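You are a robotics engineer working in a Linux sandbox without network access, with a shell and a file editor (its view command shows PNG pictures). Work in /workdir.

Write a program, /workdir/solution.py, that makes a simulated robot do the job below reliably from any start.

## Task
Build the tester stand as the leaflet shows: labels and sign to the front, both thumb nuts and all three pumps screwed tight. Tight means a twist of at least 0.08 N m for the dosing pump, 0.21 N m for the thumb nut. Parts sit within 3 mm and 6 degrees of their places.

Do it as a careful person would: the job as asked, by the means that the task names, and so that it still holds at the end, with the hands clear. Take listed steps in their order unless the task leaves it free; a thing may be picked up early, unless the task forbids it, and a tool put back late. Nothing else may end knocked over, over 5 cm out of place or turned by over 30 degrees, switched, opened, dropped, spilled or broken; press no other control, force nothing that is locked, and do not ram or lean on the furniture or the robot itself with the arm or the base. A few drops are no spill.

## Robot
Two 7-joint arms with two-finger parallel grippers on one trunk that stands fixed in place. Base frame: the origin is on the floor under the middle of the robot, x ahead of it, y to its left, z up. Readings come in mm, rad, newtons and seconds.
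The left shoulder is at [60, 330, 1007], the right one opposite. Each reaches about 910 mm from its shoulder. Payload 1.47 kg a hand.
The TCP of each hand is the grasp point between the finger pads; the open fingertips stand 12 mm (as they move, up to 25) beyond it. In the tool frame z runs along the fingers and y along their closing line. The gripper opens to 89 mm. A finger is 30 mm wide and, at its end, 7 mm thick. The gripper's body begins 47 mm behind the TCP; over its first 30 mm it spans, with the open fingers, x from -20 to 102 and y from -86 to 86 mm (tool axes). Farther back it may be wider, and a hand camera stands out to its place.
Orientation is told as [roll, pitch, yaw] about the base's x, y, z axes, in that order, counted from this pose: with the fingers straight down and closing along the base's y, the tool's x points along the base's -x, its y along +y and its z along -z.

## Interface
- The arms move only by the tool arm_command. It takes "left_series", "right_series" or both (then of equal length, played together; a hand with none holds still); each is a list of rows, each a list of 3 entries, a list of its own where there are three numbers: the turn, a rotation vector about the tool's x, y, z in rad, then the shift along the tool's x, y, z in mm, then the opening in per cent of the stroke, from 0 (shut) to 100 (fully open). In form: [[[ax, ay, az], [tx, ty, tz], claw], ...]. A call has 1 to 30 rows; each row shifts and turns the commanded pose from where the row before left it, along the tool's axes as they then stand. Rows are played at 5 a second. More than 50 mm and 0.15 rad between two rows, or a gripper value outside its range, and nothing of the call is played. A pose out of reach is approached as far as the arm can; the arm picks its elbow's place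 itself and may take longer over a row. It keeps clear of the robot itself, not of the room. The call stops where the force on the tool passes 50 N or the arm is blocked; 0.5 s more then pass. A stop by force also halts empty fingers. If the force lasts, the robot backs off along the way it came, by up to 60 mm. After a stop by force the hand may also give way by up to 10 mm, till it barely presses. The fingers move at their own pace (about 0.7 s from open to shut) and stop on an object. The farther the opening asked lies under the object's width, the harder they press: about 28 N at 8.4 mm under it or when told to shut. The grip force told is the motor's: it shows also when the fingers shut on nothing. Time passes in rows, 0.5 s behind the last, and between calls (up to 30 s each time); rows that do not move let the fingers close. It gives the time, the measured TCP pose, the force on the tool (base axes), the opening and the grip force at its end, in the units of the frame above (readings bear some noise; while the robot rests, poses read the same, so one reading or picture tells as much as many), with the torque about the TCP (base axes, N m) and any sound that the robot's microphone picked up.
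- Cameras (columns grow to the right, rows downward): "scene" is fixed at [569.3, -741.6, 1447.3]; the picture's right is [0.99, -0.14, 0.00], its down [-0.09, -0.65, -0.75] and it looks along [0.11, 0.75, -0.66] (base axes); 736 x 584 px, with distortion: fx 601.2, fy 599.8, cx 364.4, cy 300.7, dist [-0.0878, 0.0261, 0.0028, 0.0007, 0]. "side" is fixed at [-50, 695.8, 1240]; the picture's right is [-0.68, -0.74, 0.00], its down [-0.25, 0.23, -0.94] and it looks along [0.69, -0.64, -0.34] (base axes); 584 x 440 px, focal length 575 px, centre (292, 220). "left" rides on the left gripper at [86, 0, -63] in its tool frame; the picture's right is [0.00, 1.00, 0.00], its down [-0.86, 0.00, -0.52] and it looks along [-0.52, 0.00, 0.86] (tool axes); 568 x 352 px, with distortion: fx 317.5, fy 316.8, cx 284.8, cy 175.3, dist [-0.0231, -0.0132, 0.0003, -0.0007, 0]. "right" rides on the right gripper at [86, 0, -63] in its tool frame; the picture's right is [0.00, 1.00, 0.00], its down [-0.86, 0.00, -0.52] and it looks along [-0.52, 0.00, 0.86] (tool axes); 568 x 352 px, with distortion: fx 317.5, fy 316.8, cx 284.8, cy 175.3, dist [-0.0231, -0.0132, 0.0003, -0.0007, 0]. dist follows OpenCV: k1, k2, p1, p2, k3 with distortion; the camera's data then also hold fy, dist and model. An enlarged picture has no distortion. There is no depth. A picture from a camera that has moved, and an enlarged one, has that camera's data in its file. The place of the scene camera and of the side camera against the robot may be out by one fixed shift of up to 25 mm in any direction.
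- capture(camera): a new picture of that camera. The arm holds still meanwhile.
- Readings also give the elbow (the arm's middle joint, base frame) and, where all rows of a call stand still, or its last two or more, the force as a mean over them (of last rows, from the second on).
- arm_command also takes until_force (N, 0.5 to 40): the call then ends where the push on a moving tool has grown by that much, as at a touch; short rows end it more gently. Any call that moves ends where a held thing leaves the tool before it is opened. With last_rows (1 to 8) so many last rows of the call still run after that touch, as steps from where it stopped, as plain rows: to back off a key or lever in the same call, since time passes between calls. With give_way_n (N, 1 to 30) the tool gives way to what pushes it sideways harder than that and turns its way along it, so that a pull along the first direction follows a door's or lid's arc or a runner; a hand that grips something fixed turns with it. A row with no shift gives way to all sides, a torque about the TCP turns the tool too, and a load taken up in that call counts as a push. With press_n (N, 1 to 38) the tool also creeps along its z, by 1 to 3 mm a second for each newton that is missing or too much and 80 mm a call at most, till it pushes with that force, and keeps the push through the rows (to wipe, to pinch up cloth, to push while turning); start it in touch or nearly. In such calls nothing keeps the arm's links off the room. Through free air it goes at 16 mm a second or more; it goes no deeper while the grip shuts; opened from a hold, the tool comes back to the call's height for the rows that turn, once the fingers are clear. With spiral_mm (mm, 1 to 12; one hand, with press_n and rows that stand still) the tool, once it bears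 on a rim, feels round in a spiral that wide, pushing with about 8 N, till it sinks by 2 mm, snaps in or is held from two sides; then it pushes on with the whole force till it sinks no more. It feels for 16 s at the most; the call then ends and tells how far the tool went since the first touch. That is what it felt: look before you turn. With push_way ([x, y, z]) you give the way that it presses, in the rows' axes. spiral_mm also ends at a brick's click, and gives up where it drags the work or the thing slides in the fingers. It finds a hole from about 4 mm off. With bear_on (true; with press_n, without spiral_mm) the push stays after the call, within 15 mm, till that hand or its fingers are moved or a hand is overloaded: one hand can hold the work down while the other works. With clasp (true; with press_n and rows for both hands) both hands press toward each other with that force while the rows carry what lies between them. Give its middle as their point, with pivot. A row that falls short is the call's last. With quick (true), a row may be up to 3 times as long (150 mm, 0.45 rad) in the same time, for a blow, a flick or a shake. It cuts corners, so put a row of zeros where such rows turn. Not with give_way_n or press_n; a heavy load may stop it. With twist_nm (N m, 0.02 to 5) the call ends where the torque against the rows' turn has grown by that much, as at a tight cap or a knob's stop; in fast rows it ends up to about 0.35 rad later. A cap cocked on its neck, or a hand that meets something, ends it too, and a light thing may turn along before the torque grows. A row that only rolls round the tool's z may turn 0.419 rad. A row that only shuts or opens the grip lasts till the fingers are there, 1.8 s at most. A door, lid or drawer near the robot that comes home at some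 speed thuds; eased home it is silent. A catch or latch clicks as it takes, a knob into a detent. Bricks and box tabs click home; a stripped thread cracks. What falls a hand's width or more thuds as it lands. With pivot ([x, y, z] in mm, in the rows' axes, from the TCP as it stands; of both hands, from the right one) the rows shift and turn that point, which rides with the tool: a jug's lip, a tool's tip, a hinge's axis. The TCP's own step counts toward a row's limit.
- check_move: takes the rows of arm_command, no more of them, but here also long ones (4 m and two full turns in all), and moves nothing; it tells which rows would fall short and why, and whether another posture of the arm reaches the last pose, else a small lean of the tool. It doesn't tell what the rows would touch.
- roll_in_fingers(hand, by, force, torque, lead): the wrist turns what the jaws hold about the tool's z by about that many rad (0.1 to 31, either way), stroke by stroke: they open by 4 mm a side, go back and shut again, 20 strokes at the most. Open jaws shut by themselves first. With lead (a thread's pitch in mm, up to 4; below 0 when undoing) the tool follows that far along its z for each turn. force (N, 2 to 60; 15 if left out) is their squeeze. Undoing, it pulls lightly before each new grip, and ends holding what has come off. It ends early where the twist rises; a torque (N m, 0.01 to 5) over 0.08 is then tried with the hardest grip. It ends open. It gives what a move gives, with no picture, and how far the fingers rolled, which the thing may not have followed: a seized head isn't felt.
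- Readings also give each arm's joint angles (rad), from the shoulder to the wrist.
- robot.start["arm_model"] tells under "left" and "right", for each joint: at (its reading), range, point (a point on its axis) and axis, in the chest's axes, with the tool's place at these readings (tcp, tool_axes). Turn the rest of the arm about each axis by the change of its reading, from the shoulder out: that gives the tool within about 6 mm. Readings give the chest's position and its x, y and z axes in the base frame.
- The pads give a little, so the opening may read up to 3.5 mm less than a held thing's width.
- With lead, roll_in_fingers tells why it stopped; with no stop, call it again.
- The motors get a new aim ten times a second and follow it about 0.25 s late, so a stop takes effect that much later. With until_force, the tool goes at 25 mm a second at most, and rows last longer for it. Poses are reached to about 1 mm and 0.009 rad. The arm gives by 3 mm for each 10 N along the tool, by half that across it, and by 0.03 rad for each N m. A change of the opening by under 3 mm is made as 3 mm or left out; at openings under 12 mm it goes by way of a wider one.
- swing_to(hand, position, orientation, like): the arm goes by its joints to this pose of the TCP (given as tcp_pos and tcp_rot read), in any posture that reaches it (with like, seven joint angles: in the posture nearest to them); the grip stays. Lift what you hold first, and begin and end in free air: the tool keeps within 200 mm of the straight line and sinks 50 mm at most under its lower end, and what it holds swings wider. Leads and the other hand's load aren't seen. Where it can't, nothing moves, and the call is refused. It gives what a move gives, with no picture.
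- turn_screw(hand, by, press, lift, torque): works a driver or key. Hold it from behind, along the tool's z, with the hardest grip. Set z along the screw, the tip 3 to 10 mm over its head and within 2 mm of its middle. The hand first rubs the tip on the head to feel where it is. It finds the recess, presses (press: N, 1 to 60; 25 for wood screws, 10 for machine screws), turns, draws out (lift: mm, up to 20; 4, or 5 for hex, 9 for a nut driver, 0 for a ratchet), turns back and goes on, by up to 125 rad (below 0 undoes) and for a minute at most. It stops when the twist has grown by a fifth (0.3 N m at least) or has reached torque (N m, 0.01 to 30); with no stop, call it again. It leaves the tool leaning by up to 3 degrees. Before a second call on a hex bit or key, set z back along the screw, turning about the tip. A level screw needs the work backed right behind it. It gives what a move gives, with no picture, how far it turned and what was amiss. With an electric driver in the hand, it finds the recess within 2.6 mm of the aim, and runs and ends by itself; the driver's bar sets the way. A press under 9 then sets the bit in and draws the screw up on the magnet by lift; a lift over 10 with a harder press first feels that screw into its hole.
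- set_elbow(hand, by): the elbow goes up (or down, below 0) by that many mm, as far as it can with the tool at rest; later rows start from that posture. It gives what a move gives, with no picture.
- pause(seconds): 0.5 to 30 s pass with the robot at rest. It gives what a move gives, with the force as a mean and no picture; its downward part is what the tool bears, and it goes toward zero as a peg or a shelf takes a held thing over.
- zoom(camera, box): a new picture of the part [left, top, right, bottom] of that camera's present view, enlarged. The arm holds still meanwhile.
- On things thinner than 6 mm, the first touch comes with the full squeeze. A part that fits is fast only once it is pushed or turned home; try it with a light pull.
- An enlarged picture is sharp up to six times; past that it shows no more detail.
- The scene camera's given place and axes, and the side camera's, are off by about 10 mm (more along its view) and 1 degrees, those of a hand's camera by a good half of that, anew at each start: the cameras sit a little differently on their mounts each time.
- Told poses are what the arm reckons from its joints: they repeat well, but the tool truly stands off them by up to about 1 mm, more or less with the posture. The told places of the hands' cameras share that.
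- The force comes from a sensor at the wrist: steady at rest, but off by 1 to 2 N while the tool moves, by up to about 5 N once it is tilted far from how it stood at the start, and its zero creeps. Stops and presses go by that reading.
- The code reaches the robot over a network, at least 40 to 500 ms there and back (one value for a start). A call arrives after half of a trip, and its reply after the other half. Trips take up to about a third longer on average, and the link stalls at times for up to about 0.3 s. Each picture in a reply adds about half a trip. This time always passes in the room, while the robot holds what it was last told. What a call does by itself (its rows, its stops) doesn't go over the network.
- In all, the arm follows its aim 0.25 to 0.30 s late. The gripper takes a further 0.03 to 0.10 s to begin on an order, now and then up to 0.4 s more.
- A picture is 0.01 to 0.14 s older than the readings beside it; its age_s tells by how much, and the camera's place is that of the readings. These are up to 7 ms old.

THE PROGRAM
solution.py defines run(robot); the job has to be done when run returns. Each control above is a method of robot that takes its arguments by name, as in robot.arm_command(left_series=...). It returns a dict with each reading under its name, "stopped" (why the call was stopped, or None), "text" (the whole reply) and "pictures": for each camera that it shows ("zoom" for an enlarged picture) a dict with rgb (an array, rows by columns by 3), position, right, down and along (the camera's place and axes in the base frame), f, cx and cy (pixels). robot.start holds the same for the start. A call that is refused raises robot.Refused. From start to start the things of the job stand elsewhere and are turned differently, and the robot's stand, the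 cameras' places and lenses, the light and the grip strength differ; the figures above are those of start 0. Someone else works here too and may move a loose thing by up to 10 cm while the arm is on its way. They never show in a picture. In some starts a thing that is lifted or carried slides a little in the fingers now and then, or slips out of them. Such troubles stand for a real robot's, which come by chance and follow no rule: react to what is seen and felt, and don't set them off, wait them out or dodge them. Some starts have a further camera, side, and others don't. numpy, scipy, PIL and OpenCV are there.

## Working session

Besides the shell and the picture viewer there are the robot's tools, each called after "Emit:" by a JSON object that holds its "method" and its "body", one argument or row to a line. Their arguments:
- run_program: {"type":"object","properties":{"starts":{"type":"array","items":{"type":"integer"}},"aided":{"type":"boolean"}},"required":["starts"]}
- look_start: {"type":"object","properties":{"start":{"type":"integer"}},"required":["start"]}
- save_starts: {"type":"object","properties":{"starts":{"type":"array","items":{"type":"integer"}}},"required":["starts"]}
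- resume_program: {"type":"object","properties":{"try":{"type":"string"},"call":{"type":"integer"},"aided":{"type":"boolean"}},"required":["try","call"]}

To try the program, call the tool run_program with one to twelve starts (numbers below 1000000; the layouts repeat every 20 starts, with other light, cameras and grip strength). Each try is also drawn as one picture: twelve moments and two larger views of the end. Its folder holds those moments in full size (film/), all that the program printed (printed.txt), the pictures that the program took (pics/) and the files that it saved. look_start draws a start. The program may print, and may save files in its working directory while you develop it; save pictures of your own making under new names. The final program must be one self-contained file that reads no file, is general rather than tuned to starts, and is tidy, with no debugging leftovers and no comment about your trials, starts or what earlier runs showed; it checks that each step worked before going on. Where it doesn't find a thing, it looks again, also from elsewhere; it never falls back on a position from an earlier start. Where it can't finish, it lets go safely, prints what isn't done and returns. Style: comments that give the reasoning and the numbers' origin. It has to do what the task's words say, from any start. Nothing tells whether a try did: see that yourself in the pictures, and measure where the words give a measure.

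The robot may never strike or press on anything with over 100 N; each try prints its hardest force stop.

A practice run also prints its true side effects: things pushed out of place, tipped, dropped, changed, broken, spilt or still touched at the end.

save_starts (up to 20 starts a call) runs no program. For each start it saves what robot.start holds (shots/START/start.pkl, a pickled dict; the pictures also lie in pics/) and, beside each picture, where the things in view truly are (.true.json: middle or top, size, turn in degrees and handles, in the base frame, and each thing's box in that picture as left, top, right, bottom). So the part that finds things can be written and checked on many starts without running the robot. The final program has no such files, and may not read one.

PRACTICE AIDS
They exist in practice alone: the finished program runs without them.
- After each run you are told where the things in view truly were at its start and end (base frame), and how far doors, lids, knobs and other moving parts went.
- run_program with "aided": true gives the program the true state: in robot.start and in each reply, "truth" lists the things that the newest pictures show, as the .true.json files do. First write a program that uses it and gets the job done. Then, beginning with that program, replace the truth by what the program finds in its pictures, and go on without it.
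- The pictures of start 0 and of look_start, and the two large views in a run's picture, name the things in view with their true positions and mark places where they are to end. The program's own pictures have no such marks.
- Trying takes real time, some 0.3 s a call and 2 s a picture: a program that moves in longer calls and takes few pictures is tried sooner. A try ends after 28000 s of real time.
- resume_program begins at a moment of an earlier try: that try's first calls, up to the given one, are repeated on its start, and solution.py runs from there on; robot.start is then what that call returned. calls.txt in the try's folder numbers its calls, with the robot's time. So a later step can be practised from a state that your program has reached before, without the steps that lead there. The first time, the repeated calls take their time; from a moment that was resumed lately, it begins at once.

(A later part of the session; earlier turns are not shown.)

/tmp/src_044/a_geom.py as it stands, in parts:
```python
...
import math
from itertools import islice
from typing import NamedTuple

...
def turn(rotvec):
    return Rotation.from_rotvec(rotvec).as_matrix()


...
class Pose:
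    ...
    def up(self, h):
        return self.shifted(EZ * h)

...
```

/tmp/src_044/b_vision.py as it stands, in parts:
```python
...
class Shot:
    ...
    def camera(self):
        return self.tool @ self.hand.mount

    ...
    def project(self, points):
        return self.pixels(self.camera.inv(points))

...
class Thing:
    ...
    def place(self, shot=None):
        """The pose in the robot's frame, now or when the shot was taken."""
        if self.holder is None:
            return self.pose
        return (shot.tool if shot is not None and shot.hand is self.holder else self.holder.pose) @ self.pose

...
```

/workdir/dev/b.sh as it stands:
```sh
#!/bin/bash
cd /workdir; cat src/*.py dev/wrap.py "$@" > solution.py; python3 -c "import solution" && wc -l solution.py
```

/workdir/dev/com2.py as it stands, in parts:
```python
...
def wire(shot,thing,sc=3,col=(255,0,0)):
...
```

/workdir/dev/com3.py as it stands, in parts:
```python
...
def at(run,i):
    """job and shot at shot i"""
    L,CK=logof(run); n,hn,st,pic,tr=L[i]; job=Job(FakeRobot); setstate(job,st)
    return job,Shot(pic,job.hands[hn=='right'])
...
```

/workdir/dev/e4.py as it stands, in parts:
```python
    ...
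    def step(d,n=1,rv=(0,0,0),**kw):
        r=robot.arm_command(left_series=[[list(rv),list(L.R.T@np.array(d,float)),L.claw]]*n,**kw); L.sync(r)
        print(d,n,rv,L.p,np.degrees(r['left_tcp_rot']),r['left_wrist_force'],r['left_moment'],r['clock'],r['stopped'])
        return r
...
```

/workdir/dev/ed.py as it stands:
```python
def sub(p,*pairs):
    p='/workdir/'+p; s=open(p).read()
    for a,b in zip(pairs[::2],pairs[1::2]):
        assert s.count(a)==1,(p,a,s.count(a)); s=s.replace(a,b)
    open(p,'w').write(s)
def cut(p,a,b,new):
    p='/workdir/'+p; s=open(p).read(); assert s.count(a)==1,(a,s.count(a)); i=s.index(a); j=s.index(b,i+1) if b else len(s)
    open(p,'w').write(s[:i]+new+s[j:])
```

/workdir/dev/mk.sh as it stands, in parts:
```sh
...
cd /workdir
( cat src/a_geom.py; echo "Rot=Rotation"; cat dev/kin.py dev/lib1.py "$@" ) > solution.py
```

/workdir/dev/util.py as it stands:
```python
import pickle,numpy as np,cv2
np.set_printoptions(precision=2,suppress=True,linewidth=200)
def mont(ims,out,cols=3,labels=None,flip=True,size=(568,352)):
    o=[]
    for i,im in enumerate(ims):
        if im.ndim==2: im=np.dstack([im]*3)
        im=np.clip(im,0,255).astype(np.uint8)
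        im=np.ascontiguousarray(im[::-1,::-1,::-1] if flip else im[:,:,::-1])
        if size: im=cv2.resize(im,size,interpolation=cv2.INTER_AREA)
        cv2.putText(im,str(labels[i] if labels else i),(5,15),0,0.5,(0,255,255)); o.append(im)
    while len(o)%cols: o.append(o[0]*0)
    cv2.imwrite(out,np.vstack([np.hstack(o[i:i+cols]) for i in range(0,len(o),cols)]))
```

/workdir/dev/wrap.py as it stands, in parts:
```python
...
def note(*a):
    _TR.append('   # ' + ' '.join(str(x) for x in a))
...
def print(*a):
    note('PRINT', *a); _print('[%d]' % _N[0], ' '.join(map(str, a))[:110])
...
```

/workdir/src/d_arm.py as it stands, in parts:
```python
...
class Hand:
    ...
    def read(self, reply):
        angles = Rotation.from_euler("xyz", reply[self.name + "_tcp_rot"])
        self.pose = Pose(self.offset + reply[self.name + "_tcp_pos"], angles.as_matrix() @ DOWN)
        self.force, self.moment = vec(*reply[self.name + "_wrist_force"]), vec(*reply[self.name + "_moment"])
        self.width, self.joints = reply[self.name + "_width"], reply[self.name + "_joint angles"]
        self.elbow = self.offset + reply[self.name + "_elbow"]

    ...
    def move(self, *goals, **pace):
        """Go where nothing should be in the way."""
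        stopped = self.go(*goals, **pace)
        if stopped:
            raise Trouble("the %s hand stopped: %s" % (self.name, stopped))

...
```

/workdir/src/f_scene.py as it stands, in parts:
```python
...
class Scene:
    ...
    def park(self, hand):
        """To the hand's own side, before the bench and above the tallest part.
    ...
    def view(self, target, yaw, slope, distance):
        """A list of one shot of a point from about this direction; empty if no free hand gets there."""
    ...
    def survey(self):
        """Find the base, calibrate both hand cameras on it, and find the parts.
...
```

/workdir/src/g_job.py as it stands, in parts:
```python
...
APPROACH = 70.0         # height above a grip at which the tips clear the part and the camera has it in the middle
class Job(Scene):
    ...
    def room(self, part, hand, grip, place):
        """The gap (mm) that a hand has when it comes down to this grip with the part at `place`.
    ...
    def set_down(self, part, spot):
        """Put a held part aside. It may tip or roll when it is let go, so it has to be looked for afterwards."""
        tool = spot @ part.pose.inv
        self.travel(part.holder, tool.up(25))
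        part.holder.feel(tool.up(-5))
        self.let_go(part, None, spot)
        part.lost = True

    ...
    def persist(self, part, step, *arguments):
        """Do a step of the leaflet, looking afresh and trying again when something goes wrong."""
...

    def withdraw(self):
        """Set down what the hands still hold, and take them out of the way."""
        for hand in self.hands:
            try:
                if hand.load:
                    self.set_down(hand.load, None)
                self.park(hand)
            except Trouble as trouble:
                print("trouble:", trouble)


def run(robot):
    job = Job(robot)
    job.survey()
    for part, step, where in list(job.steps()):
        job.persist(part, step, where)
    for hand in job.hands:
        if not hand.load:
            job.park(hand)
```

```bash
cd /workdir && python3 - <<'E'
exec(open('/workdir/dev/ed.py').read())
cut('src/g_job.py', '''

    def withdraw(self):''', None, '''
    def withdraw(self):
        """Put aside what a hand still holds, and take both hands out of the way."""
        for hand in sorted(self.hands, key=lambda h: not h.load):
            try:
                part = hand.load
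                if part:
                    spots = [part.home] * (part.fixture > 0) + self.spots(part)
                    self.set_down(part, max(spots, key=lambda s: min(self.room(part, hand, part.pose.inv, s), 1.5)))
                self.park(hand)
            except (Trouble, hand.robot.Refused) as trouble:
                print("the %s hand is not out of the way: %s" % (hand.name, trouble))


def run(robot):
    job, steps = Job(robot), None
    try:
        job.survey()
        steps = list(job.steps())
        while steps:
            job.persist(*steps[0])
            steps.pop(0)
        print("The stand is built.")
    except (Trouble, robot.Refused) as trouble:
        # Later steps build on earlier ones, so none is taken out of turn.
        print("Given up: %s. Not done: %s." % (trouble, ", ".join(step[0].name for step in steps) if steps else "every step"))
    job.withdraw()
''')
sub('src/a_geom.py','from itertools import islice\n','')
E
dev/b.sh
```

```text
1918 solution.py
```

Emit:
{"method": "run_program", "body": {
  "starts": [72,74,77,81]
}}

```text
start 72: the program ran to its end; ended at 1260 s after 647 calls; force stops 0; side effects: none; picture: runs/046_start72/film.png
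truly, at the start (base frame, mm): tester bottle middle [564.0, 304.0, 792.0], turned -64.0 degrees; tester bottle middle [574.0, 433.0, 792.0], turned -112.0 degrees; tester bottle middle [596.0, 191.0, 792.0], turned -102.0 degrees; locking plate middle [685.0, 330.0, 758.0], turned -90.0 degrees; drip tray middle [681.0, -312.0, 749.0], turned -92.0 degrees; tester sign middle [770.0, 290.0, 841.0], turned -90.0 degrees; dosing pump middle [748.0, -230.0, 812.0], turned -90.0 degrees; dosing pump middle [748.0, -300.0, 812.0], turned -90.0 degrees; dosing pump middle [748.0, -370.0, 812.0], turned -90.0 degrees; thumb nut middle [565.0, -232.0, 748.0], turned -117.0 degrees; thumb nut middle [524.0, -281.0, 748.0], turned -88.0 degrees; tester stand base middle [700.0, 0.0, 801.0], turned -90.0 degrees
truly, at the end (base frame, mm): tester bottle middle [710.0, 72.0, 806.0], turned -91.0 degrees; tester bottle middle [710.0, 0.0, 806.0], turned -91.0 degrees; tester bottle middle [710.0, -72.0, 806.0], turned -92.0 degrees; locking plate middle [710.0, -1.0, 839.0], turned -90.0 degrees; drip tray middle [659.0, -1.0, 763.0], turned -90.0 degrees; tester sign middle [757.0, 0.0, 849.0], turned -90.0 degrees; dosing pump middle [704.0, 69.0, 827.0], turned -70.0 degrees; dosing pump middle [708.0, 6.0, 827.0], turned -164.0 degrees; dosing pump middle [703.0, -74.0, 827.0], turned -73.0 degrees; thumb nut middle [710.0, 126.0, 850.0], turned -137.0 degrees; thumb nut middle [710.0, -126.0, 850.0], turned -120.0 degrees
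[646] The stand is built.
calls 647 shots 88 wall 1680

start 74: the program ran to its end; ended at 1227 s after 625 calls; force stops 0; side effects: none; picture: runs/046_start74/film.png
truly, at the start (base frame, mm): tester bottle middle [592.0, 315.0, 792.0], turned -90.0 degrees; tester bottle middle [554.0, 395.0, 792.0], turned -131.0 degrees; tester bottle middle [561.0, 223.0, 792.0], turned -71.0 degrees; locking plate middle [685.0, 330.0, 758.0], turned -90.0 degrees; drip tray middle [653.0, -332.0, 749.0], turned -94.0 degrees; tester sign middle [770.0, 290.0, 841.0], turned -90.0 degrees; dosing pump middle [748.0, -230.0, 812.0], turned -90.0 degrees; dosing pump middle [748.0, -300.0, 812.0], turned -90.0 degrees; dosing pump middle [748.0, -370.0, 812.0], turned -90.0 degrees; thumb nut middle [589.0, -239.0, 748.0], turned -58.0 degrees; thumb nut middle [538.0, -299.0, 748.0], turned -91.0 degrees
truly, at the end (base frame, mm): tester bottle middle [710.0, 72.0, 806.0], turned -92.0 degrees; tester bottle middle [710.0, 0.0, 806.0], turned -92.0 degrees; tester bottle middle [710.0, -72.0, 806.0], turned -92.0 degrees; locking plate middle [711.0, -1.0, 839.0], turned -90.0 degrees; drip tray middle [660.0, 1.0, 763.0], turned -90.0 degrees; tester sign middle [759.0, 0.0, 849.0], turned -90.0 degrees; dosing pump middle [704.0, 75.0, 827.0], turned -115.0 degrees; dosing pump middle [704.0, 2.0, 827.0], turned -112.0 degrees; dosing pump middle [703.0, -73.0, 827.0], turned -84.0 degrees; thumb nut middle [710.0, 126.0, 850.0], turned -83.0 degrees; thumb nut middle [710.0, -126.0, 850.0], turned -104.0 degrees
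[185] trouble: the thumb nut is not where it was
[624] The stand is built.
calls 625 shots 84 wall 1602

start 77: the program ran to its end; ended at 1011 s after 524 calls; force stops 0; side effects: none; picture: runs/046_start77/film.png
truly, at the start (base frame, mm): tester bottle middle [595.0, 301.0, 792.0], turned -98.0 degrees; tester bottle middle [594.0, 372.0, 792.0], turned -114.0 degrees; tester bottle middle [558.0, 213.0, 792.0], turned -77.0 degrees; locking plate middle [685.0, 330.0, 758.0], turned -90.0 degrees; drip tray middle [620.0, -292.0, 749.0], turned -93.0 degrees; tester sign middle [770.0, 290.0, 841.0], turned -90.0 degrees; dosing pump middle [748.0, -230.0, 812.0], turned -90.0 degrees; dosing pump middle [748.0, -300.0, 812.0], turned -90.0 degrees; dosing pump middle [748.0, -370.0, 812.0], turned -90.0 degrees; thumb nut middle [542.0, -251.0, 748.0], turned -91.0 degrees; thumb nut middle [555.0, -326.0, 748.0], turned -90.0 degrees
truly, at the end (base frame, mm): tester bottle middle [711.0, 72.0, 806.0], turned -90.0 degrees; tester bottle middle [710.0, 0.0, 806.0], turned -90.0 degrees; tester bottle middle [710.0, -72.0, 806.0], turned -92.0 degrees; locking plate middle [709.0, 0.0, 839.0], turned -90.0 degrees; drip tray middle [659.0, 1.0, 763.0], turned -90.0 degrees; tester sign middle [772.0, 290.0, 841.0], turned -90.0 degrees; dosing pump middle [748.0, -230.0, 812.0], turned -90.0 degrees; dosing pump middle [704.0, 3.0, 833.0], turned -115.0 degrees; dosing pump middle [703.0, -72.0, 827.0], turned -89.0 degrees; thumb nut middle [710.0, 126.0, 850.0], turned -117.0 degrees; thumb nut middle [710.0, -126.0, 850.0], turned -118.0 degrees
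[441] trouble: the fingers met something above the dosing pump
[450] trouble: the fingers met something above the dosing pump
[459] trouble: the fingers met something above the dosing pump
[468] trouble: the fingers met something above the dosing pump
[477] trouble: the fingers met something above the dosing pump
[486] trouble: the fingers met something above the dosing pump
[495] trouble: the fingers met something above the dosing pump
[504] trouble: the fingers met something above the dosing pump
[513] trouble: the fingers met something above the dosing pump
[522] trouble: the fingers met something above the dosing pump
[523] Given up: the dosing pump could not be fitted. Not done: dosing pump, dosing pump, sign.
calls 524 shots 72 wall 1287

start 81: the program ran to its end; ended at 1311 s after 638 calls; force stops 0; side effects: none; picture: runs/046_start81/film.png
truly, at the start (base frame, mm): tester bottle middle [608.0, 303.0, 792.0], turned -88.0 degrees; tester bottle middle [572.0, 406.0, 792.0], turned -137.0 degrees; tester bottle middle [577.0, 151.0, 792.0], turned -111.0 degrees; locking plate middle [685.0, 330.0, 758.0], turned -90.0 degrees; drip tray middle [664.0, -268.0, 749.0], turned -91.0 degrees; tester sign middle [770.0, 290.0, 841.0], turned -90.0 degrees; dosing pump middle [748.0, -230.0, 812.0], turned -90.0 degrees; dosing pump middle [748.0, -300.0, 812.0], turned -90.0 degrees; dosing pump middle [748.0, -370.0, 812.0], turned -90.0 degrees; thumb nut middle [583.0, -94.0, 748.0], turned -74.0 degrees; thumb nut middle [550.0, -201.0, 748.0], turned -91.0 degrees
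truly, at the end (base frame, mm): tester bottle middle [711.0, 72.0, 806.0], turned -90.0 degrees; tester bottle middle [710.0, 0.0, 806.0], turned -91.0 degrees; tester bottle middle [710.0, -72.0, 806.0], turned -92.0 degrees; locking plate middle [711.0, -1.0, 839.0], turned -90.0 degrees; drip tray middle [659.0, 0.0, 763.0], turned -90.0 degrees; tester sign middle [772.0, 290.0, 841.0], turned -90.0 degrees; dosing pump middle [704.0, 75.0, 833.0], turned -112.0 degrees; dosing pump middle [703.0, -1.0, 827.0], turned -87.0 degrees; dosing pump middle [703.0, -72.0, 827.0], turned -91.0 degrees; thumb nut middle [710.0, 126.0, 850.0], turned -95.0 degrees; thumb nut middle [710.0, -126.0, 850.0], turned -121.0 degrees
[555] trouble: the fingers met something above the dosing pump
[564] trouble: the fingers met something above the dosing pump
[573] trouble: the fingers met something above the dosing pump
[582] trouble: the fingers met something above the dosing pump
[591] trouble: the fingers met something above the dosing pump
[600] trouble: the fingers met something above the dosing pump
[609] trouble: the fingers met something above the dosing pump
[618] trouble: the fingers met something above the dosing pump
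[627] trouble: the fingers met something above the dosing pump
[636] trouble: the fingers met something above the dosing pump
[637] Given up: the dosing pump could not be fitted. Not done: dosing pump, sign.
calls 638 shots 90 wall 1649
```

```bash
cd /workdir && for r in 72 74 77 81; do echo == $r; grep -E "STEP dosing|nozzle|stroke dosing|TIGHT dosing|plan dosing|check dosing|short dosing" runs/046_start$r/trace.txt | cut -c1-150 | awk '!s[$0]++' | head -60; done
```

```text
== 72
   # ==== STEP dosing pump call 258
   # plan dosing pump right grip (-2.5, -0.3, 28.5; yaw -172.5, tilt 6.0) tool (752.6, -369.6, 860.0; yaw -171.4, tilt 6.0) to (709.8, -71.6, 853.9; y
   # short dosing pump -0.4
   # check dosing pump False 0.1 -0.7 (0.0, 0.1, -0.7; yaw 0.0, tilt 0.1)
   # nozzle -23.2 0.75
   # nozzle 17.0 0.69
   # nozzle -15.4 0.85
   # nozzle -12.2 0.69
   # stroke dosing pump (9.6, -71.9, 110.0; yaw 28.6, tilt 0.2) 331 False
   # stroke dosing pump (10.2, -72.0, 109.1; yaw -150.4, tilt 0.4) 510 False
   # stroke dosing pump (9.9, -72.2, 107.3; yaw 29.7, tilt 0.8) 690 False
   # stroke dosing pump (10.3, -72.1, 106.6; yaw -9.1, tilt 0.3) 729 True
   # TIGHT dosing pump turned 729 yaw -9
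   # check dosing pump False 0.3 -0.6 (0.1, 0.3, -0.7; yaw 0.0, tilt 0.1)
   # ==== STEP dosing pump call 367
   # plan dosing pump right grip (-2.5, -0.3, 28.5; yaw -172.5, tilt 6.0) tool (752.5, -299.7, 860.0; yaw -171.3, tilt 6.0) to (709.7, -0.2, 854.1; ya
   # short dosing pump -0.3
   # check dosing pump False 0.3 -0.5 (0.3, -0.1, -0.5; yaw 0.0, tilt 0.1)
   # nozzle -21.5 0.79
   # nozzle 19.4 0.74
   # nozzle 23.2 0.71
   # nozzle -17.9 0.87
   # stroke dosing pump (11.1, -2.3, 103.7; yaw 34.1, tilt 2.4) 325 False
   # stroke dosing pump (11.1, 1.4, 107.9; yaw -146.4, tilt 6.8) 506 False
   # stroke dosing pump (11.9, -0.2, 107.3; yaw 34.2, tilt 6.7) 685 False
   # stroke dosing pump (10.0, -0.7, 106.2; yaw -66.5, tilt 4.7) 786 True
   # TIGHT dosing pump turned 786 yaw -67
   # check dosing pump False 1.0 0.0 (-0.6, -0.1, -0.2; yaw -6.8, tilt 0.4)
   # ==== STEP dosing pump call 476
   # plan dosing pump right grip (-5.1, -0.7, 29.7; yaw -172.5, tilt 12.0) tool (749.9, -230.1, 861.2; yaw -171.7, tilt 12.0) to (709.9, 72.3, 853.9; 
   # check dosing pump False 0.4 -0.4 (-0.3, -0.2, -0.4; yaw -0.0, tilt 0.1)
   # nozzle -24.9 0.74
   # nozzle 19.8 0.71
   # nozzle -21.7 0.68
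   # nozzle -13.8 0.84
   # stroke dosing pump (10.9, 71.8, 111.5; yaw 164.7, tilt 0.1) 195 False
   # stroke dosing pump (10.2, 72.4, 110.6; yaw -14.9, tilt 0.3) 374 False
   # stroke dosing pump (10.5, 72.5, 109.1; yaw 166.2, tilt 0.5) 553 False
   # stroke dosing pump (10.6, 71.9, 107.4; yaw -2.7, tilt 0.3) 722 True
   # TIGHT dosing pump turned 722 yaw -3
   # check dosing pump False 0.2 -0.4 (0.1, -0.2, -0.5; yaw 0.0, tilt 0.2)
== 74
   # ==== STEP dosing pump call 280
   # plan dosing pump right grip (-2.5, -0.3, 28.5; yaw -172.5, tilt 6.0) tool (751.9, -370.8, 860.6; yaw -172.3, tilt 6.0) to (709.5, -72.5, 855.1; y
   # short dosing pump -0.8
   # check dosing pump False 1.1 -1.1 (1.1, 0.2, -1.1; yaw 0.0, tilt 0.1)
   # nozzle -21.1 0.8
   # nozzle 18.3 0.8
   # nozzle 22.3 0.74
   # stroke dosing pump (9.7, -71.1, 111.5; yaw -150.4, tilt 0.4) 172 False
   # stroke dosing pump (9.3, -70.4, 110.1; yaw 29.6, tilt 0.3) 352 False
   # stroke dosing pump (10.2, -72.3, 108.5; yaw -151.2, tilt 0.5) 533 False
   # stroke dosing pump (11.1, -71.3, 107.2; yaw 25.4, tilt 0.4) 717 True
   # TIGHT dosing pump turned 717 yaw 25
   # check dosing pump False 0.5 -0.9 (0.5, 0.0, -1.0; yaw -0.7, tilt 0.3)
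   # ==== STEP dosing pump call 372
   # plan dosing pump right grip (-2.5, -0.3, 28.5; yaw -172.5, tilt 6.0) tool (751.8, -300.7, 860.6; yaw -171.6, tilt 6.0) to (709.2, -0.3, 854.1; ya
   # short dosing pump -0.3
   # check dosing pump False 0.9 -0.9 (0.9, -0.0, -0.9; yaw 0.0, tilt 0.1)
   # nozzle -21.3 0.68
   # nozzle 15.9 0.75
   # nozzle 23.9 0.7
   # nozzle -19.3 0.72
   # stroke dosing pump (10.8, 0.1, 109.0; yaw 34.5, tilt 2.3) 325 False
   # stroke dosing pump (10.0, 0.7, 108.1; yaw -145.1, tilt 7.2) 505 False
   # stroke dosing pump (10.2, 0.5, 106.5; yaw 34.2, tilt 7.8) 685 False
   # stroke dosing pump (9.7, -1.0, 107.1; yaw -7.9, tilt 2.1) 728 True
   # TIGHT dosing pump turned 728 yaw -8
   # check dosing pump False 0.4 -0.8 (0.1, -0.2, -0.9; yaw 0.0, tilt 0.4)
   # ==== STEP dosing pump call 486
   # plan dosing pump right grip (-5.1, -0.7, 29.7; yaw -172.5, tilt 12.0) tool (749.4, -231.2, 861.7; yaw -172.0, tilt 12.0) to (709.7, 72.0, 854.1; 
   # short dosing pump -0.2
   # check dosing pump False 1.0 -0.6 (1.0, -0.1, -0.7; yaw 0.0, tilt 0.1)
   # nozzle -21.4 0.7
   # nozzle -14.3 0.73
   # nozzle 20.6 0.71
   # nozzle 23.2 0.68
   # stroke dosing pump (10.4, 72.0, 111.5; yaw 166.1, tilt 0.2) 194 False
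   # stroke dosing pump (10.5, 71.9, 110.0; yaw -14.5, tilt 0.2) 375 False
   # stroke dosing pump (10.4, 72.7, 108.4; yaw 165.3, tilt 0.3) 556 False
   # stroke dosing pump (10.8, 71.7, 107.0; yaw -2.5, tilt 0.3) 723 True
   # TIGHT dosing pump turned 723 yaw -3
   # check dosing pump False 0.4 -1.0 (0.2, -0.3, -1.0; yaw 0.0, tilt 0.2)
== 77
   # ==== STEP dosing pump call 290
   # plan dosing pump right grip (-2.5, -0.3, 28.5; yaw -172.5, tilt 6.0) tool (752.3, -370.8, 860.1; yaw -171.5, tilt 6.0) to (709.9, -71.4, 853.7; y
   # short dosing pump -0.6
   # check dosing pump False 0.6 -0.7 (0.6, -0.1, -0.8; yaw 0.0, tilt 0.2)
   # nozzle -21.3 0.77
   # nozzle 17.4 0.72
   # nozzle -16.7 0.73
   # nozzle 17.4 0.75
   # stroke dosing pump (10.1, -71.9, 109.6; yaw 29.1, tilt 0.3) 331 False
   # stroke dosing pump (10.9, -71.4, 108.9; yaw -151.3, tilt 0.5) 511 False
   # stroke dosing pump (10.9, -71.3, 107.2; yaw 28.6, tilt 0.3) 691 False
   # stroke dosing pump (10.5, -71.6, 106.9; yaw 2.1, tilt 0.2) 718 True
   # TIGHT dosing pump turned 718 yaw 2
   # check dosing pump False 0.1 -0.6 (0.1, 0.0, -0.6; yaw -0.0, tilt 0.2)
   # ==== STEP dosing pump call 391
   # plan dosing pump right grip (-2.5, -0.3, 28.5; yaw -172.5, tilt 6.0) tool (752.2, -300.7, 860.1; yaw -171.3, tilt 6.0) to (709.3, -0.4, 853.7; ya
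   # short dosing pump -0.4
   # check dosing pump False 0.6 -0.7 (0.4, -0.5, -0.7; yaw 0.0, tilt 0.1)
   # nozzle -22.0 0.76
   # nozzle 23.3 0.76
   # nozzle 21.4 0.72
   # check dosing pump False 0.6 -0.4 (0.5, -0.0, -0.5; yaw 2.8, tilt 0.2)
   # check dosing pump False 0.7 -0.5 (0.5, 0.0, -0.5; yaw 3.5, tilt 0.1)
   # check dosing pump False 0.5 -0.4 (0.4, 0.1, -0.5; yaw 2.4, tilt 0.2)
   # check dosing pump False 0.5 -0.4 (0.5, 0.1, -0.5; yaw 0.5, tilt 0.0)
   # check dosing pump False 0.5 -0.5 (0.5, 0.1, -0.5; yaw 3.1, tilt 0.1)
   # check dosing pump False 0.5 -0.5 (0.5, 0.1, -0.6; yaw 1.9, tilt 0.2)
   # check dosing pump False 0.6 -0.4 (0.4, -0.1, -0.5; yaw 3.0, tilt 0.1)
   # check dosing pump False 0.5 -0.5 (0.4, -0.0, -0.5; yaw 2.5, tilt 0.0)
   # check dosing pump False 0.4 -0.5 (0.4, 0.1, -0.6; yaw 1.4, tilt 0.1)
== 81
   # ==== STEP dosing pump call 270
   # plan dosing pump right grip (-2.5, -0.3, 28.5; yaw -172.5, tilt 6.0) tool (752.3, -372.7, 860.0; yaw -171.3, tilt 6.0) to (708.8, -73.7, 854.6; y
   # short dosing pump 0.0
   # check dosing pump False 0.5 -0.7 (0.4, 0.2, -0.7; yaw 0.0, tilt 0.0)
   # nozzle -21.6 0.77
   # nozzle 15.0 0.67
   # nozzle 26.9 0.64
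   # nozzle -20.9 0.7
   # stroke dosing pump (10.5, -72.4, 110.3; yaw 29.3, tilt 0.2) 330 False
   # stroke dosing pump (10.1, -71.9, 108.6; yaw -150.6, tilt 0.3) 510 False
   # stroke dosing pump (10.5, -72.0, 107.5; yaw 29.0, tilt 0.3) 690 False
   # stroke dosing pump (10.6, -72.7, 107.0; yaw -1.1, tilt 0.4) 720 True
   # TIGHT dosing pump turned 720 yaw -1
   # check dosing pump False 0.3 -0.7 (0.2, 0.2, -0.7; yaw 0.0, tilt 0.0)
   # ==== STEP dosing pump call 376
   # plan dosing pump right grip (-2.5, -0.3, 28.5; yaw -172.5, tilt 6.0) tool (752.2, -302.6, 860.0; yaw -171.1, tilt 6.0) to (709.0, -1.6, 853.8; ya
   # short dosing pump 0.3
   # check dosing pump False 0.6 -0.5 (0.4, 0.4, -0.5; yaw 0.0, tilt 0.1)
   # nozzle -22.8 0.8
   # nozzle -24.3 0.6
   # nozzle 21.0 0.7
   # nozzle -16.6 0.7
   # stroke dosing pump (9.8, 0.7, 109.4; yaw 34.3, tilt 2.3) 325 False
   # stroke dosing pump (10.6, -0.4, 107.9; yaw -146.1, tilt 6.9) 506 False
   # stroke dosing pump (10.2, -0.1, 106.4; yaw 33.8, tilt 6.7) 686 False
   # stroke dosing pump (10.3, -0.3, 106.9; yaw -18.7, tilt 2.7) 739 True
   # TIGHT dosing pump turned 739 yaw -19
   # check dosing pump False 0.3 -0.3 (-0.2, -0.1, -0.5; yaw -0.1, tilt 0.5)
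   # ==== STEP dosing pump call 488
   # plan dosing pump right grip (-5.1, -0.7, 29.7; yaw -172.5, tilt 12.0) tool (749.6, -233.0, 861.1; yaw -171.6, tilt 12.0) to (709.5, 69.9, 853.7; 
   # short dosing pump -0.1
   # check dosing pump False 0.6 -0.6 (0.5, 0.3, -0.7; yaw 0.0, tilt 0.1)
   # nozzle -21.0 0.75
   # nozzle 18.8 0.71
   # nozzle 22.4 0.71
   # nozzle 20.9 0.81
   # check dosing pump False 0.8 -1.0 (0.7, -0.2, -1.0; yaw 0.9, tilt 0.1)
   # check dosing pump False 0.9 -0.9 (0.9, -0.3, -1.0; yaw 0.1, tilt 0.2)
   # check dosing pump False 1.0 -1.0 (1.0, -0.3, -1.1; yaw 0.2, tilt 0.3)
   # check dosing pump False 1.0 -1.0 (1.0, -0.3, -1.1; yaw -0.7, tilt 0.2)
   # check dosing pump False 0.9 -0.8 (0.9, -0.2, -0.8; yaw -0.2, tilt 0.2)
   # check dosing pump False 0.9 -1.0 (0.8, -0.2, -1.1; yaw -0.4, tilt 0.2)
   # check dosing pump False 0.9 -0.8 (0.8, -0.2, -0.9; yaw 0.2, tilt 0.2)
   # check dosing pump False 1.0 -1.0 (1.0, -0.2, -1.0; yaw -1.0, tilt 0.2)
   # check dosing pump False 1.0 -0.9 (0.9, -0.2, -0.9; yaw 0.4, tilt 0.2)
```

```bash
cd /workdir && cat dev/s4.py dev/com2.py; grep -B8 -E "nozzle" runs/046_start72/trace.txt | grep -E "shot|nozzle" | head -24
```

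```text
exec(open('dev/com3.py').read())
run=sys.argv[1]; w=sys.argv[2]=='w'; show(run,[int(a) for a in sys.argv[3:]],wires=w,cols=2 if len(sys.argv)<8 else 3,size=(852,528) if len(sys.argv)<8 else (640,397))
import sys,json,glob,time,pickle
exec(open('/workdir/dev/util.py').read())
for _f in sorted(glob.glob('/workdir/src/*.py')): exec(compile(open(_f).read(),_f,'exec'))
class FakeHand:
    def __init__(s,name):
        s.name=name; s.width=88.8; s.side=1 if name=='left' else -1
        a=math.radians(31.144)
        s.told_mount=Pose([86.2,0,-62.4],np.array([[0,1,0],[-math.cos(a),0,-math.sin(a)],[-math.sin(a),0,math.cos(a)]]).T); s.mount=s.told_mount; s.pose=Pose()
def mstr(H): return '%s %s'%(H.mount.p-H.told_mount.p,np.degrees(turn_of(H.mount.R@H.told_mount.R.T)))
def loadlog(f):
    H={n:FakeHand(n) for n in ('left','right')}; out=[]
    for tag,n,p,R,w,c in pickle.load(open(f,'rb')):
        H[n].width=w; H[n].pose=Pose(p,R); s=Shot(c,H[n]); s.tag=tag; s.pic=c; out.append(s)
    return H,out
def truth(k):
    th={}
    for f in glob.glob(f'/workdir/shots/{k%20}/pics/*.true.json'):
        for t in json.load(open(f))['things']: th[(t['name'],tuple(t['centre']))]=t
    T=[t for k,t in sorted(th.items())]; out=[]
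    bs=sorted([t for t in T if 'bottle' in t['name']],key=lambda t:t['centre'][1])
    def P(t): return Pose(t['centre'][:2]+[t['foot_top_z'][0]],rz(t['yaw']+90))
    for t,(c,f) in zip(bs,(('orange',orange),('yellow',yellow),('green',green))):
        o=Bottle(c,f); o.pose=P(t); out.append(o)
    for t in T:
        n=t['name'].split()[-1]
        o={'plate':Plate,'tray':Tray,'sign':Sign,'nut':lambda:Nut('nut'),'pump':lambda:Pump('pump')}.get(n,lambda:None)()
        if o: o.pose=P(t).shifted([7,0,78] if n=='pump' else [0,0,0]); out.append(o)
    b=Base(); b.pose=Pose([700,0,740])
    return [b]+out
def draw(shot,outs,sc=2,tol=1.3,im=None):
    if im is None: im=cv2.resize(np.clip(shot.rgb,0,255).astype(np.uint8),None,fx=sc,fy=sc,interpolation=cv2.INTER_CUBIC)
    for o in outs:
        if o.shot is not shot: continue
        ok=(o.weight>0)&(np.abs(o.misfit())<tol) if hasattr(o,'weight') else np.ones(len(o.points),bool)
        for p,g in zip(o.pixels(),ok):
            cv2.circle(im,tuple(int(round(((v+.5)*sc-.5)*16)) for v in p),14,(0,255,255) if g else (255,0,0),-1,cv2.LINE_AA,4)
    return im
def wire(shot,thing,sc=3,col=(255,0,0)):
    im=cv2.resize(np.clip(shot.rgb,0,255).astype(np.uint8),None,fx=sc,fy=sc,interpolation=cv2.INTER_CUBIC)
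    for th in (thing if isinstance(thing,list) else [thing]):
      pl=th.place(shot); eye=pl.inv(shot.camera.p)
      for s in th.solids:
        for sh,t,p in s.edges(eye,1.5):
            ok=th.hit(eye,unit(sh-eye))[0]>np.linalg.norm(sh-eye,axis=1)-1.5
            ok&=shot.camera.inv(pl(p))[:,2]>20
            for q in shot.project(pl(p[ok])): cv2.circle(im,tuple(int(round(((np.clip(v,-999,2999)+.5)*sc-.5)*16)) for v in q),10,col,-1,cv2.LINE_AA,4)
    return im
RUNS=sorted(glob.glob('/workdir/runs/022_start*'))
def num(r): return int(r.split('start')[-1])
279 t=0.0 capt r shot 37
   # nozzle -23.2 0.75
293 t=0.0 capt r shot 39
   # nozzle 17.0 0.69
305 t=0.0 capt r shot 41
   # nozzle -15.4 0.85
319 t=0.0 capt r shot 43
   # nozzle -12.2 0.69
387 t=0.0 capt r shot 49
   # nozzle -21.5 0.79
401 t=0.0 capt r shot 51
   # nozzle 19.4 0.74
413 t=0.0 capt r shot 53
   # nozzle 23.2 0.71
425 t=0.0 capt r shot 55
   # nozzle -17.9 0.87
502 t=0.0 capt r shot 66
   # nozzle -24.9 0.74
517 t=0.0 capt l shot 68
   # nozzle 19.8 0.71
529 t=0.0 capt l shot 70
   # nozzle -21.7 0.68
543 t=0.0 capt l shot 72
   # nozzle -13.8 0.84
```

```bash
cd /workdir && python3 - <<'E'
exec(open('dev/com3.py').read())
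ims=[]
for i in (37,39,41,43,49,66):
    j,s=at('046_start72',i)
    p=[p for p in j.pumps if p.holder is j.base][-1] if i<45 else sorted([p for p in j.pumps if p.holder is j.base],key=lambda p:p.pose.p[1])[-1]
    c=s.project(p.place()((0,0,30)))
    for w in (0,1):
        im=wire(s,[p] if w else [],sc=4)
        x,y=(c*4).astype(int); ims.append(im[max(y-200,0):y+200,max(x-200,0):x+200])
    print(i,p.pose,s.camera.p)
mont(ims,'pics/m.png',cols=4,labels=list(range(len(ims))),flip=False,size=(400,400))
E
```

```text
37 (10.0, -72.0, 113.0; yaw -0.0, tilt 0.0) [ 749.07  -73.02 1073.93]
39 (10.0, -72.0, 113.0; yaw -0.2, tilt 0.0) [ 749.15  -73.51 1073.32]
41 (10.0, -72.0, 113.0; yaw 0.4, tilt 0.0) [ 749.01  -72.27 1072.64]
43 (10.0, -72.0, 113.0; yaw -0.9, tilt 0.0) [ 749.18  -72.36 1074.23]
49 (10.0, 0.0, 113.0; yaw -0.0, tilt 0.0) [ 749.52   -0.5  1073.26]
66 (10.0, 72.0, 113.0; yaw -0.0, tilt 0.0) [ 750.12   71.15 1073.36]
```

View /workdir/pics/m.png

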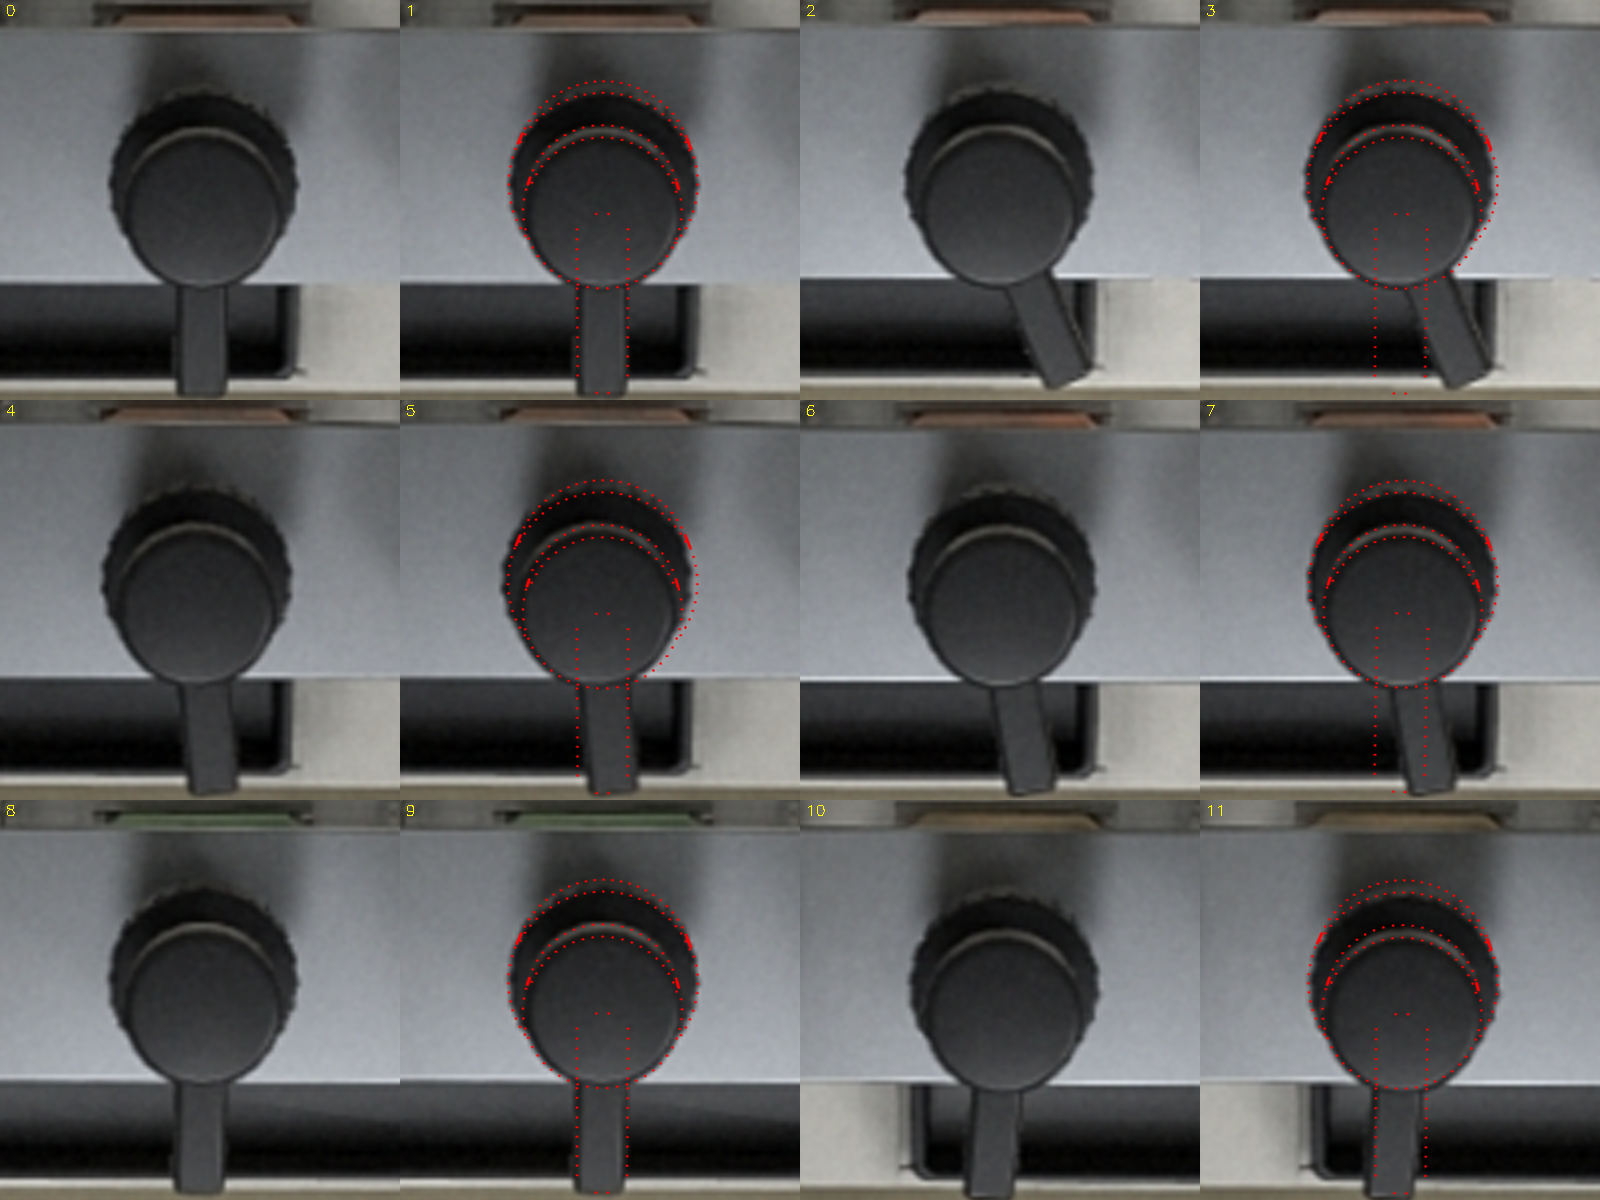

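```bash
cd /workdir && for r in runs/044_start*; do echo $r $(grep -E "TIGHT dosing" $r/trace.txt | awk '{print $6"/"$8}') " | " $(grep -E "stroke dosing" $r/trace.txt | sed 's/.*tilt \([0-9.]*\)).*/\1/' | tr '\n' ' '); done; dev/T 046_start72 430 475 m | grep -v "# refine" | cut -c1-170
```

```text
runs/044_start72 723/-2 716/4 723/-4  |  0.2 0.2 0.2 0.5 2.9 6.8 7.1 1.9 0.1 0.1 0.5 0.4
runs/044_start73 723/-3 711/9 725/-5  |  0.4 0.1 0.7 0.1 2.6 7.3 7.2 1.4 0.3 0.3 0.4 0.6
runs/044_start74 740/-20 728/-8 725/-5  |  0.1 0.2 0.0 0.4 3.2 7.4 7.4 2.6 0.2 0.2 0.5 0.2
runs/044_start75 724/-4 716/4 725/-5  |  0.1 0.4 0.4 0.4 2.7 7.4 7.3 2.1 0.4 0.7 0.1 0.4
runs/044_start76 731/-11 715/5 733/-12  |  0.1 0.4 0.2 0.2 2.5 7.1 7.3 2.1 0.7 0.3 0.3 0.4
runs/044_start77 733/-13 719/1 728/-8  |  0.4 0.3 0.2 0.7 2.7 7.1 7.5 2.4 0.5 0.5 0.5 0.8
runs/044_start78 726/-5 713/7 723/-2  |  0.3 0.3 0.2 0.6 2.5 7.7 7.0 1.5 0.3 0.4 0.1 0.2
runs/044_start79 724/-4 717/4 724/-5  |  0.2 0.5 0.5 0.2 2.8 7.1 7.7 1.6 0.3 0.2 0.9 0.0
runs/044_start80 722/-2 717/3 722/-2  |  0.1 0.7 0.4 0.1 2.9 7.5 7.6 1.6 0.4 0.4 0.3 0.4
runs/044_start81  | 
runs/044_start82 724/-4 720/0 726/-6  |  0.5 0.3 0.4 0.4 2.1 6.4 6.6 1.4 0.3 0.1 0.4 0.2
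runs/044_start83 725/-5 713/7 722/-2  |  0.2 0.6 0.3 0.2 3.0 7.2 7.9 1.6 0.3 0.9 0.3 0.3
430 r n=1  (707.6, -0.0, 877.9; yaw 169.6, tilt 3.5) F[-0.4  0.1  1.9] M[-0.03 -0.03  0.  ] w=30.8
431 r n=2 {'until_force': 6.0} (707.5, -0.3, 880.6; yaw 169.6, tilt 3.4) F[-0.2  0.4 -0.5] M[-0.07 -0.03  0.  ] w=30.8
432 r n=3  (706.9, -0.4, 880.2; yaw -172.6, tilt 3.7) F[ 0.   0.2 -0.4] M[-0.03  0.01  0.01] w=30.5
433 r n=2 {'until_force': 4.0} (707.9, -0.0, 878.5; yaw -172.7, tilt 3.7) F[-0.3  0.2  0.1] M[-0.05  0.02  0.  ] w=30.5
434 r n=1  (707.9, -0.0, 878.4; yaw -172.7, tilt 3.7) F[ 0.   0.2 -0.4] M[-0.03  0.01  0.01] w=42.3
435 r n=5  (707.0, -0.4, 948.6; yaw -172.5, tilt 6.7) F[-0.2  0.6 -0.3] M[-0.08 -0.03  0.  ] w=42.3
436 r n=25  (705.6, -0.9, 948.5; yaw 7.2, tilt 6.6) F[-0.2  0.2 -0.1] M[-0.03 -0.03  0.  ] w=42.3
437 capt r shot 57
438 r n=2  (707.8, -1.4, 922.8; yaw 7.0, tilt 5.5) F[-0.1  0.5 -0.5] M[-0.07 -0.01  0.  ] w=42.3
439 r n=13 {'until_force': 4.0} (707.6, 0.8, 879.1; yaw 7.1, tilt 3.4) F[-0.2  0.3 -0.8] M[-0.04 -0.03  0.01] w=42.3
440 r n=1  (708.1, 0.1, 878.3; yaw 7.1, tilt 3.4) F[-0.3  0.3 -0.2] M[-0.07  0.    0.01] w=30.5
441 r n=3 {'press_n': 4.0} (708.3, 0.2, 878.0; yaw 7.1, tilt 3.6) F[-1.2 -0.3  4.5] M[-0.12  0.01  0.01] w=30.5
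442 r n=30 {'press_n': 4.0, 'twist_nm': 0.11} (709.7, -3.3, 871.5; yaw 150.2, tilt 3.6) F[ 7.  -1.4  4.2] M[-0.51  0.12  0.01] w=30.5
443 r n=11 {'press_n': 4.0, 'twist_nm': 0.11} (708.0, -1.9, 869.7; yaw 41.5, tilt 3.4) F[-2.1 -2.6  3.6] M[-0.25  0.01  0.02] w=30.5
   # stroke dosing pump (11.1, -2.3, 103.7; yaw 34.1, tilt 2.4) 325 False
444 r n=1  (707.9, -2.0, 869.6; yaw 41.4, tilt 3.4) F[-0.2  0.4 -0.3] M[-0.06 -0.03  0.01] w=43.1
445 r n=4  (708.1, -0.4, 917.7; yaw 42.1, tilt 5.1) F[ 0.   0.2 -0.4] M[-0.03  0.01  0.01] w=43.1
446 r n=29  (707.1, -1.3, 948.1; yaw -138.7, tilt 7.0) F[-0.1  0.1 -0.5] M[-0.02 -0.02  0.01] w=43.1
447 capt r shot 58
448 r n=2  (706.7, -1.5, 923.3; yaw -138.2, tilt 5.3) F[-0.5  0.1 -0.7] M[-0.03 -0.07  0.  ] w=43.1
449 r n=13 {'until_force': 4.0} (707.7, 0.4, 877.4; yaw -138.1, tilt 3.3) F[ 0.   0.2 -0.4] M[-0.03  0.01  0.01] w=43.1
450 r n=1  (707.7, -0.3, 877.2; yaw -138.1, tilt 3.2) F[ 0.1  0.1 -0.5] M[-0.01  0.    0.01] w=30.5
451 r n=18 {'press_n': 4.0, 'twist_nm': 0.11} (708.7, -0.6, 875.0; yaw 41.4, tilt 3.5) F[0.7 0.  2.8] M[-0.11 -0.03  0.02] w=30.8
   # stroke dosing pump (11.1, 1.4, 107.9; yaw -146.4, tilt 6.8) 506 False
452 r n=1  (707.8, 0.1, 871.7; yaw 41.9, tilt 3.5) F[-0.2  0.1 -0.5] M[-0.01 -0.02  0.01] w=42.3
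453 r n=4  (707.3, -0.8, 921.5; yaw 41.9, tilt 5.3) F[-0.2  0.5 -0.3] M[-0.07 -0.02 -0.01] w=42.3
454 r n=25  (706.4, -1.2, 948.1; yaw -138.8, tilt 6.7) F[ 0.1  0.1 -0.6] M[-0.01  0.01  0.01] w=42.3
455 capt r shot 59
456 r n=2  (706.7, -1.3, 921.5; yaw -138.9, tilt 5.4) F[-0.2  0.  -0.7] M[ 0.   -0.03  0.01] w=42.3
457 r n=13 {'until_force': 4.0} (708.1, -0.8, 877.2; yaw -138.8, tilt 3.3) F[-0.1  0.2 -0.4] M[-0.03 -0.01  0.01] w=42.3
458 r n=1  (708.2, -0.8, 877.3; yaw -138.8, tilt 3.3) F[ 0.1  0.1 -0.3] M[-0.01  0.    0.  ] w=30.8
459 r n=18 {'press_n': 4.0, 'twist_nm': 0.11} (708.8, -1.1, 875.7; yaw 41.8, tilt 3.4) F[ 0.1 -0.5  4. ] M[-0.15 -0.07  0.02] w=30.8
   # stroke dosing pump (11.9, -0.2, 107.3; yaw 34.2, tilt 6.7) 685 False
460 r n=1  (708.7, -0.9, 875.6; yaw 41.6, tilt 3.4) F[-0.1 -0.2 -0.6] M[ 0.02 -0.01  0.01] w=42.3
461 r n=4  (707.9, -1.2, 921.9; yaw 41.7, tilt 5.4) F[-0.1  0.2 -0.6] M[-0.03 -0.01  0.  ] w=42.3
462 r n=26  (706.9, -1.5, 946.7; yaw -138.4, tilt 6.7) F[ 0.   0.  -0.6] M[0.   0.01 0.01] w=42.3
463 capt r shot 60
464 r n=2  (706.3, -0.9, 922.7; yaw -137.9, tilt 5.2) F[ 0.   0.2 -0.3] M[-0.03  0.    0.01] w=42.3
465 r n=13 {'until_force': 4.0} (708.4, -1.0, 877.0; yaw -138.4, tilt 3.4) F[ 0.1  0.1 -0.4] M[-0.01  0.02  0.01] w=42.3
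466 r n=1  (708.4, -0.9, 877.2; yaw -138.4, tilt 3.4) F[-0.1  0.2 -0.2] M[-0.02  0.01  0.02] w=30.8
467 r n=18 {'press_n': 4.0, 'twist_nm': 0.11} (707.4, -2.3, 875.9; yaw 129.8, tilt 3.1) F[0.7 1.4 0.2] M[-0.03  0.04 -0.1 ] w=30.8 STOP row 10 (right hand): the torque gr
468 r n=2  (707.4, -2.3, 875.9; yaw 127.9, tilt 3.0) F[ 0.8  1.2 -0.3] M[-0.04  0.01  0.12] w=30.8
469 r n=2  (707.7, -2.3, 875.9; yaw 125.8, tilt 3.1) F[ 1.4  1.3 -0.2] M[-0.04  0.05  0.13] w=30.8
470 r n=2  (707.5, -2.3, 875.9; yaw 123.2, tilt 3.1) F[ 3.1  2.1 -0.3] M[-0.08  0.02  0.16] w=30.8
471 r n=2  (707.3, -2.2, 875.8; yaw 120.9, tilt 3.2) F[ 5.6  3.6 -0.5] M[-0.28  0.17  0.17] w=30.8
   # stroke dosing pump (10.0, -0.7, 106.2; yaw -66.5, tilt 4.7) 786 True
472 r n=1  (707.3, -2.1, 875.7; yaw 120.9, tilt 3.1) F[-0.1  0.1 -0.5] M[-0.02  0.    0.01] w=42.3
473 r n=5  (706.0, -3.7, 945.9; yaw 121.0, tilt 6.3) F[ 0.   0.1 -0.3] M[-0.01 -0.01  0.01] w=42.3
   # TIGHT dosing pump turned 786 yaw -67
474 r n=30  (607.0, 11.2, 949.2; yaw -21.9, tilt 22.0) F[ 0.2  0.2 -0.3] M[-0.03  0.    0.01] w=88.5
475 r n=4  (597.1, 13.0, 949.0; yaw -0.1, tilt 24.2) F[-0.2  0.2 -0.7] M[-0.02 -0.05  0.01] w=88.5
```

```bash
cd /workdir && cat > dev/x6.py <<'E'
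def experiment(job):
    def views(pump):
        for yaw,slope in ((75,45),(-75,45),(90,30),(180,12)):
            s=job.view(pump.place()((0,0,34)),yaw,slope,180)
            note('VIEW',yaw,slope,len(_LOG)-1 if s else None)
    Job.face_front=lambda self,pump,seat: views(pump)
    lg=Job.let_go
    cnt=[0]
    def let_go(self,part,holder,pose,rise=APPROACH):
        lg(self,part,holder,pose,rise); cnt[0]+=1
        if cnt[0]%5 in(2,3): 
            if rise<APPROACH: job.hands[[h not in job.parked for h in job.hands].index(True)].move(job.hands[[h not in job.parked for h in job.hands].index(True)].pose.up(20))
            views(part)
    Job.let_go=let_go
    for part,step,where in list(job.steps())[7:10]:
        job.persist(part,step,where); views(part)
E
python3 dev/res.py 046_start72 7 dev/x6.py
```

```text
1963 solution.py
resume 046_start72 call 258 [26, 46, 63, 84, 102, 119, 180, 258, 367, 476, 587, 647]
```

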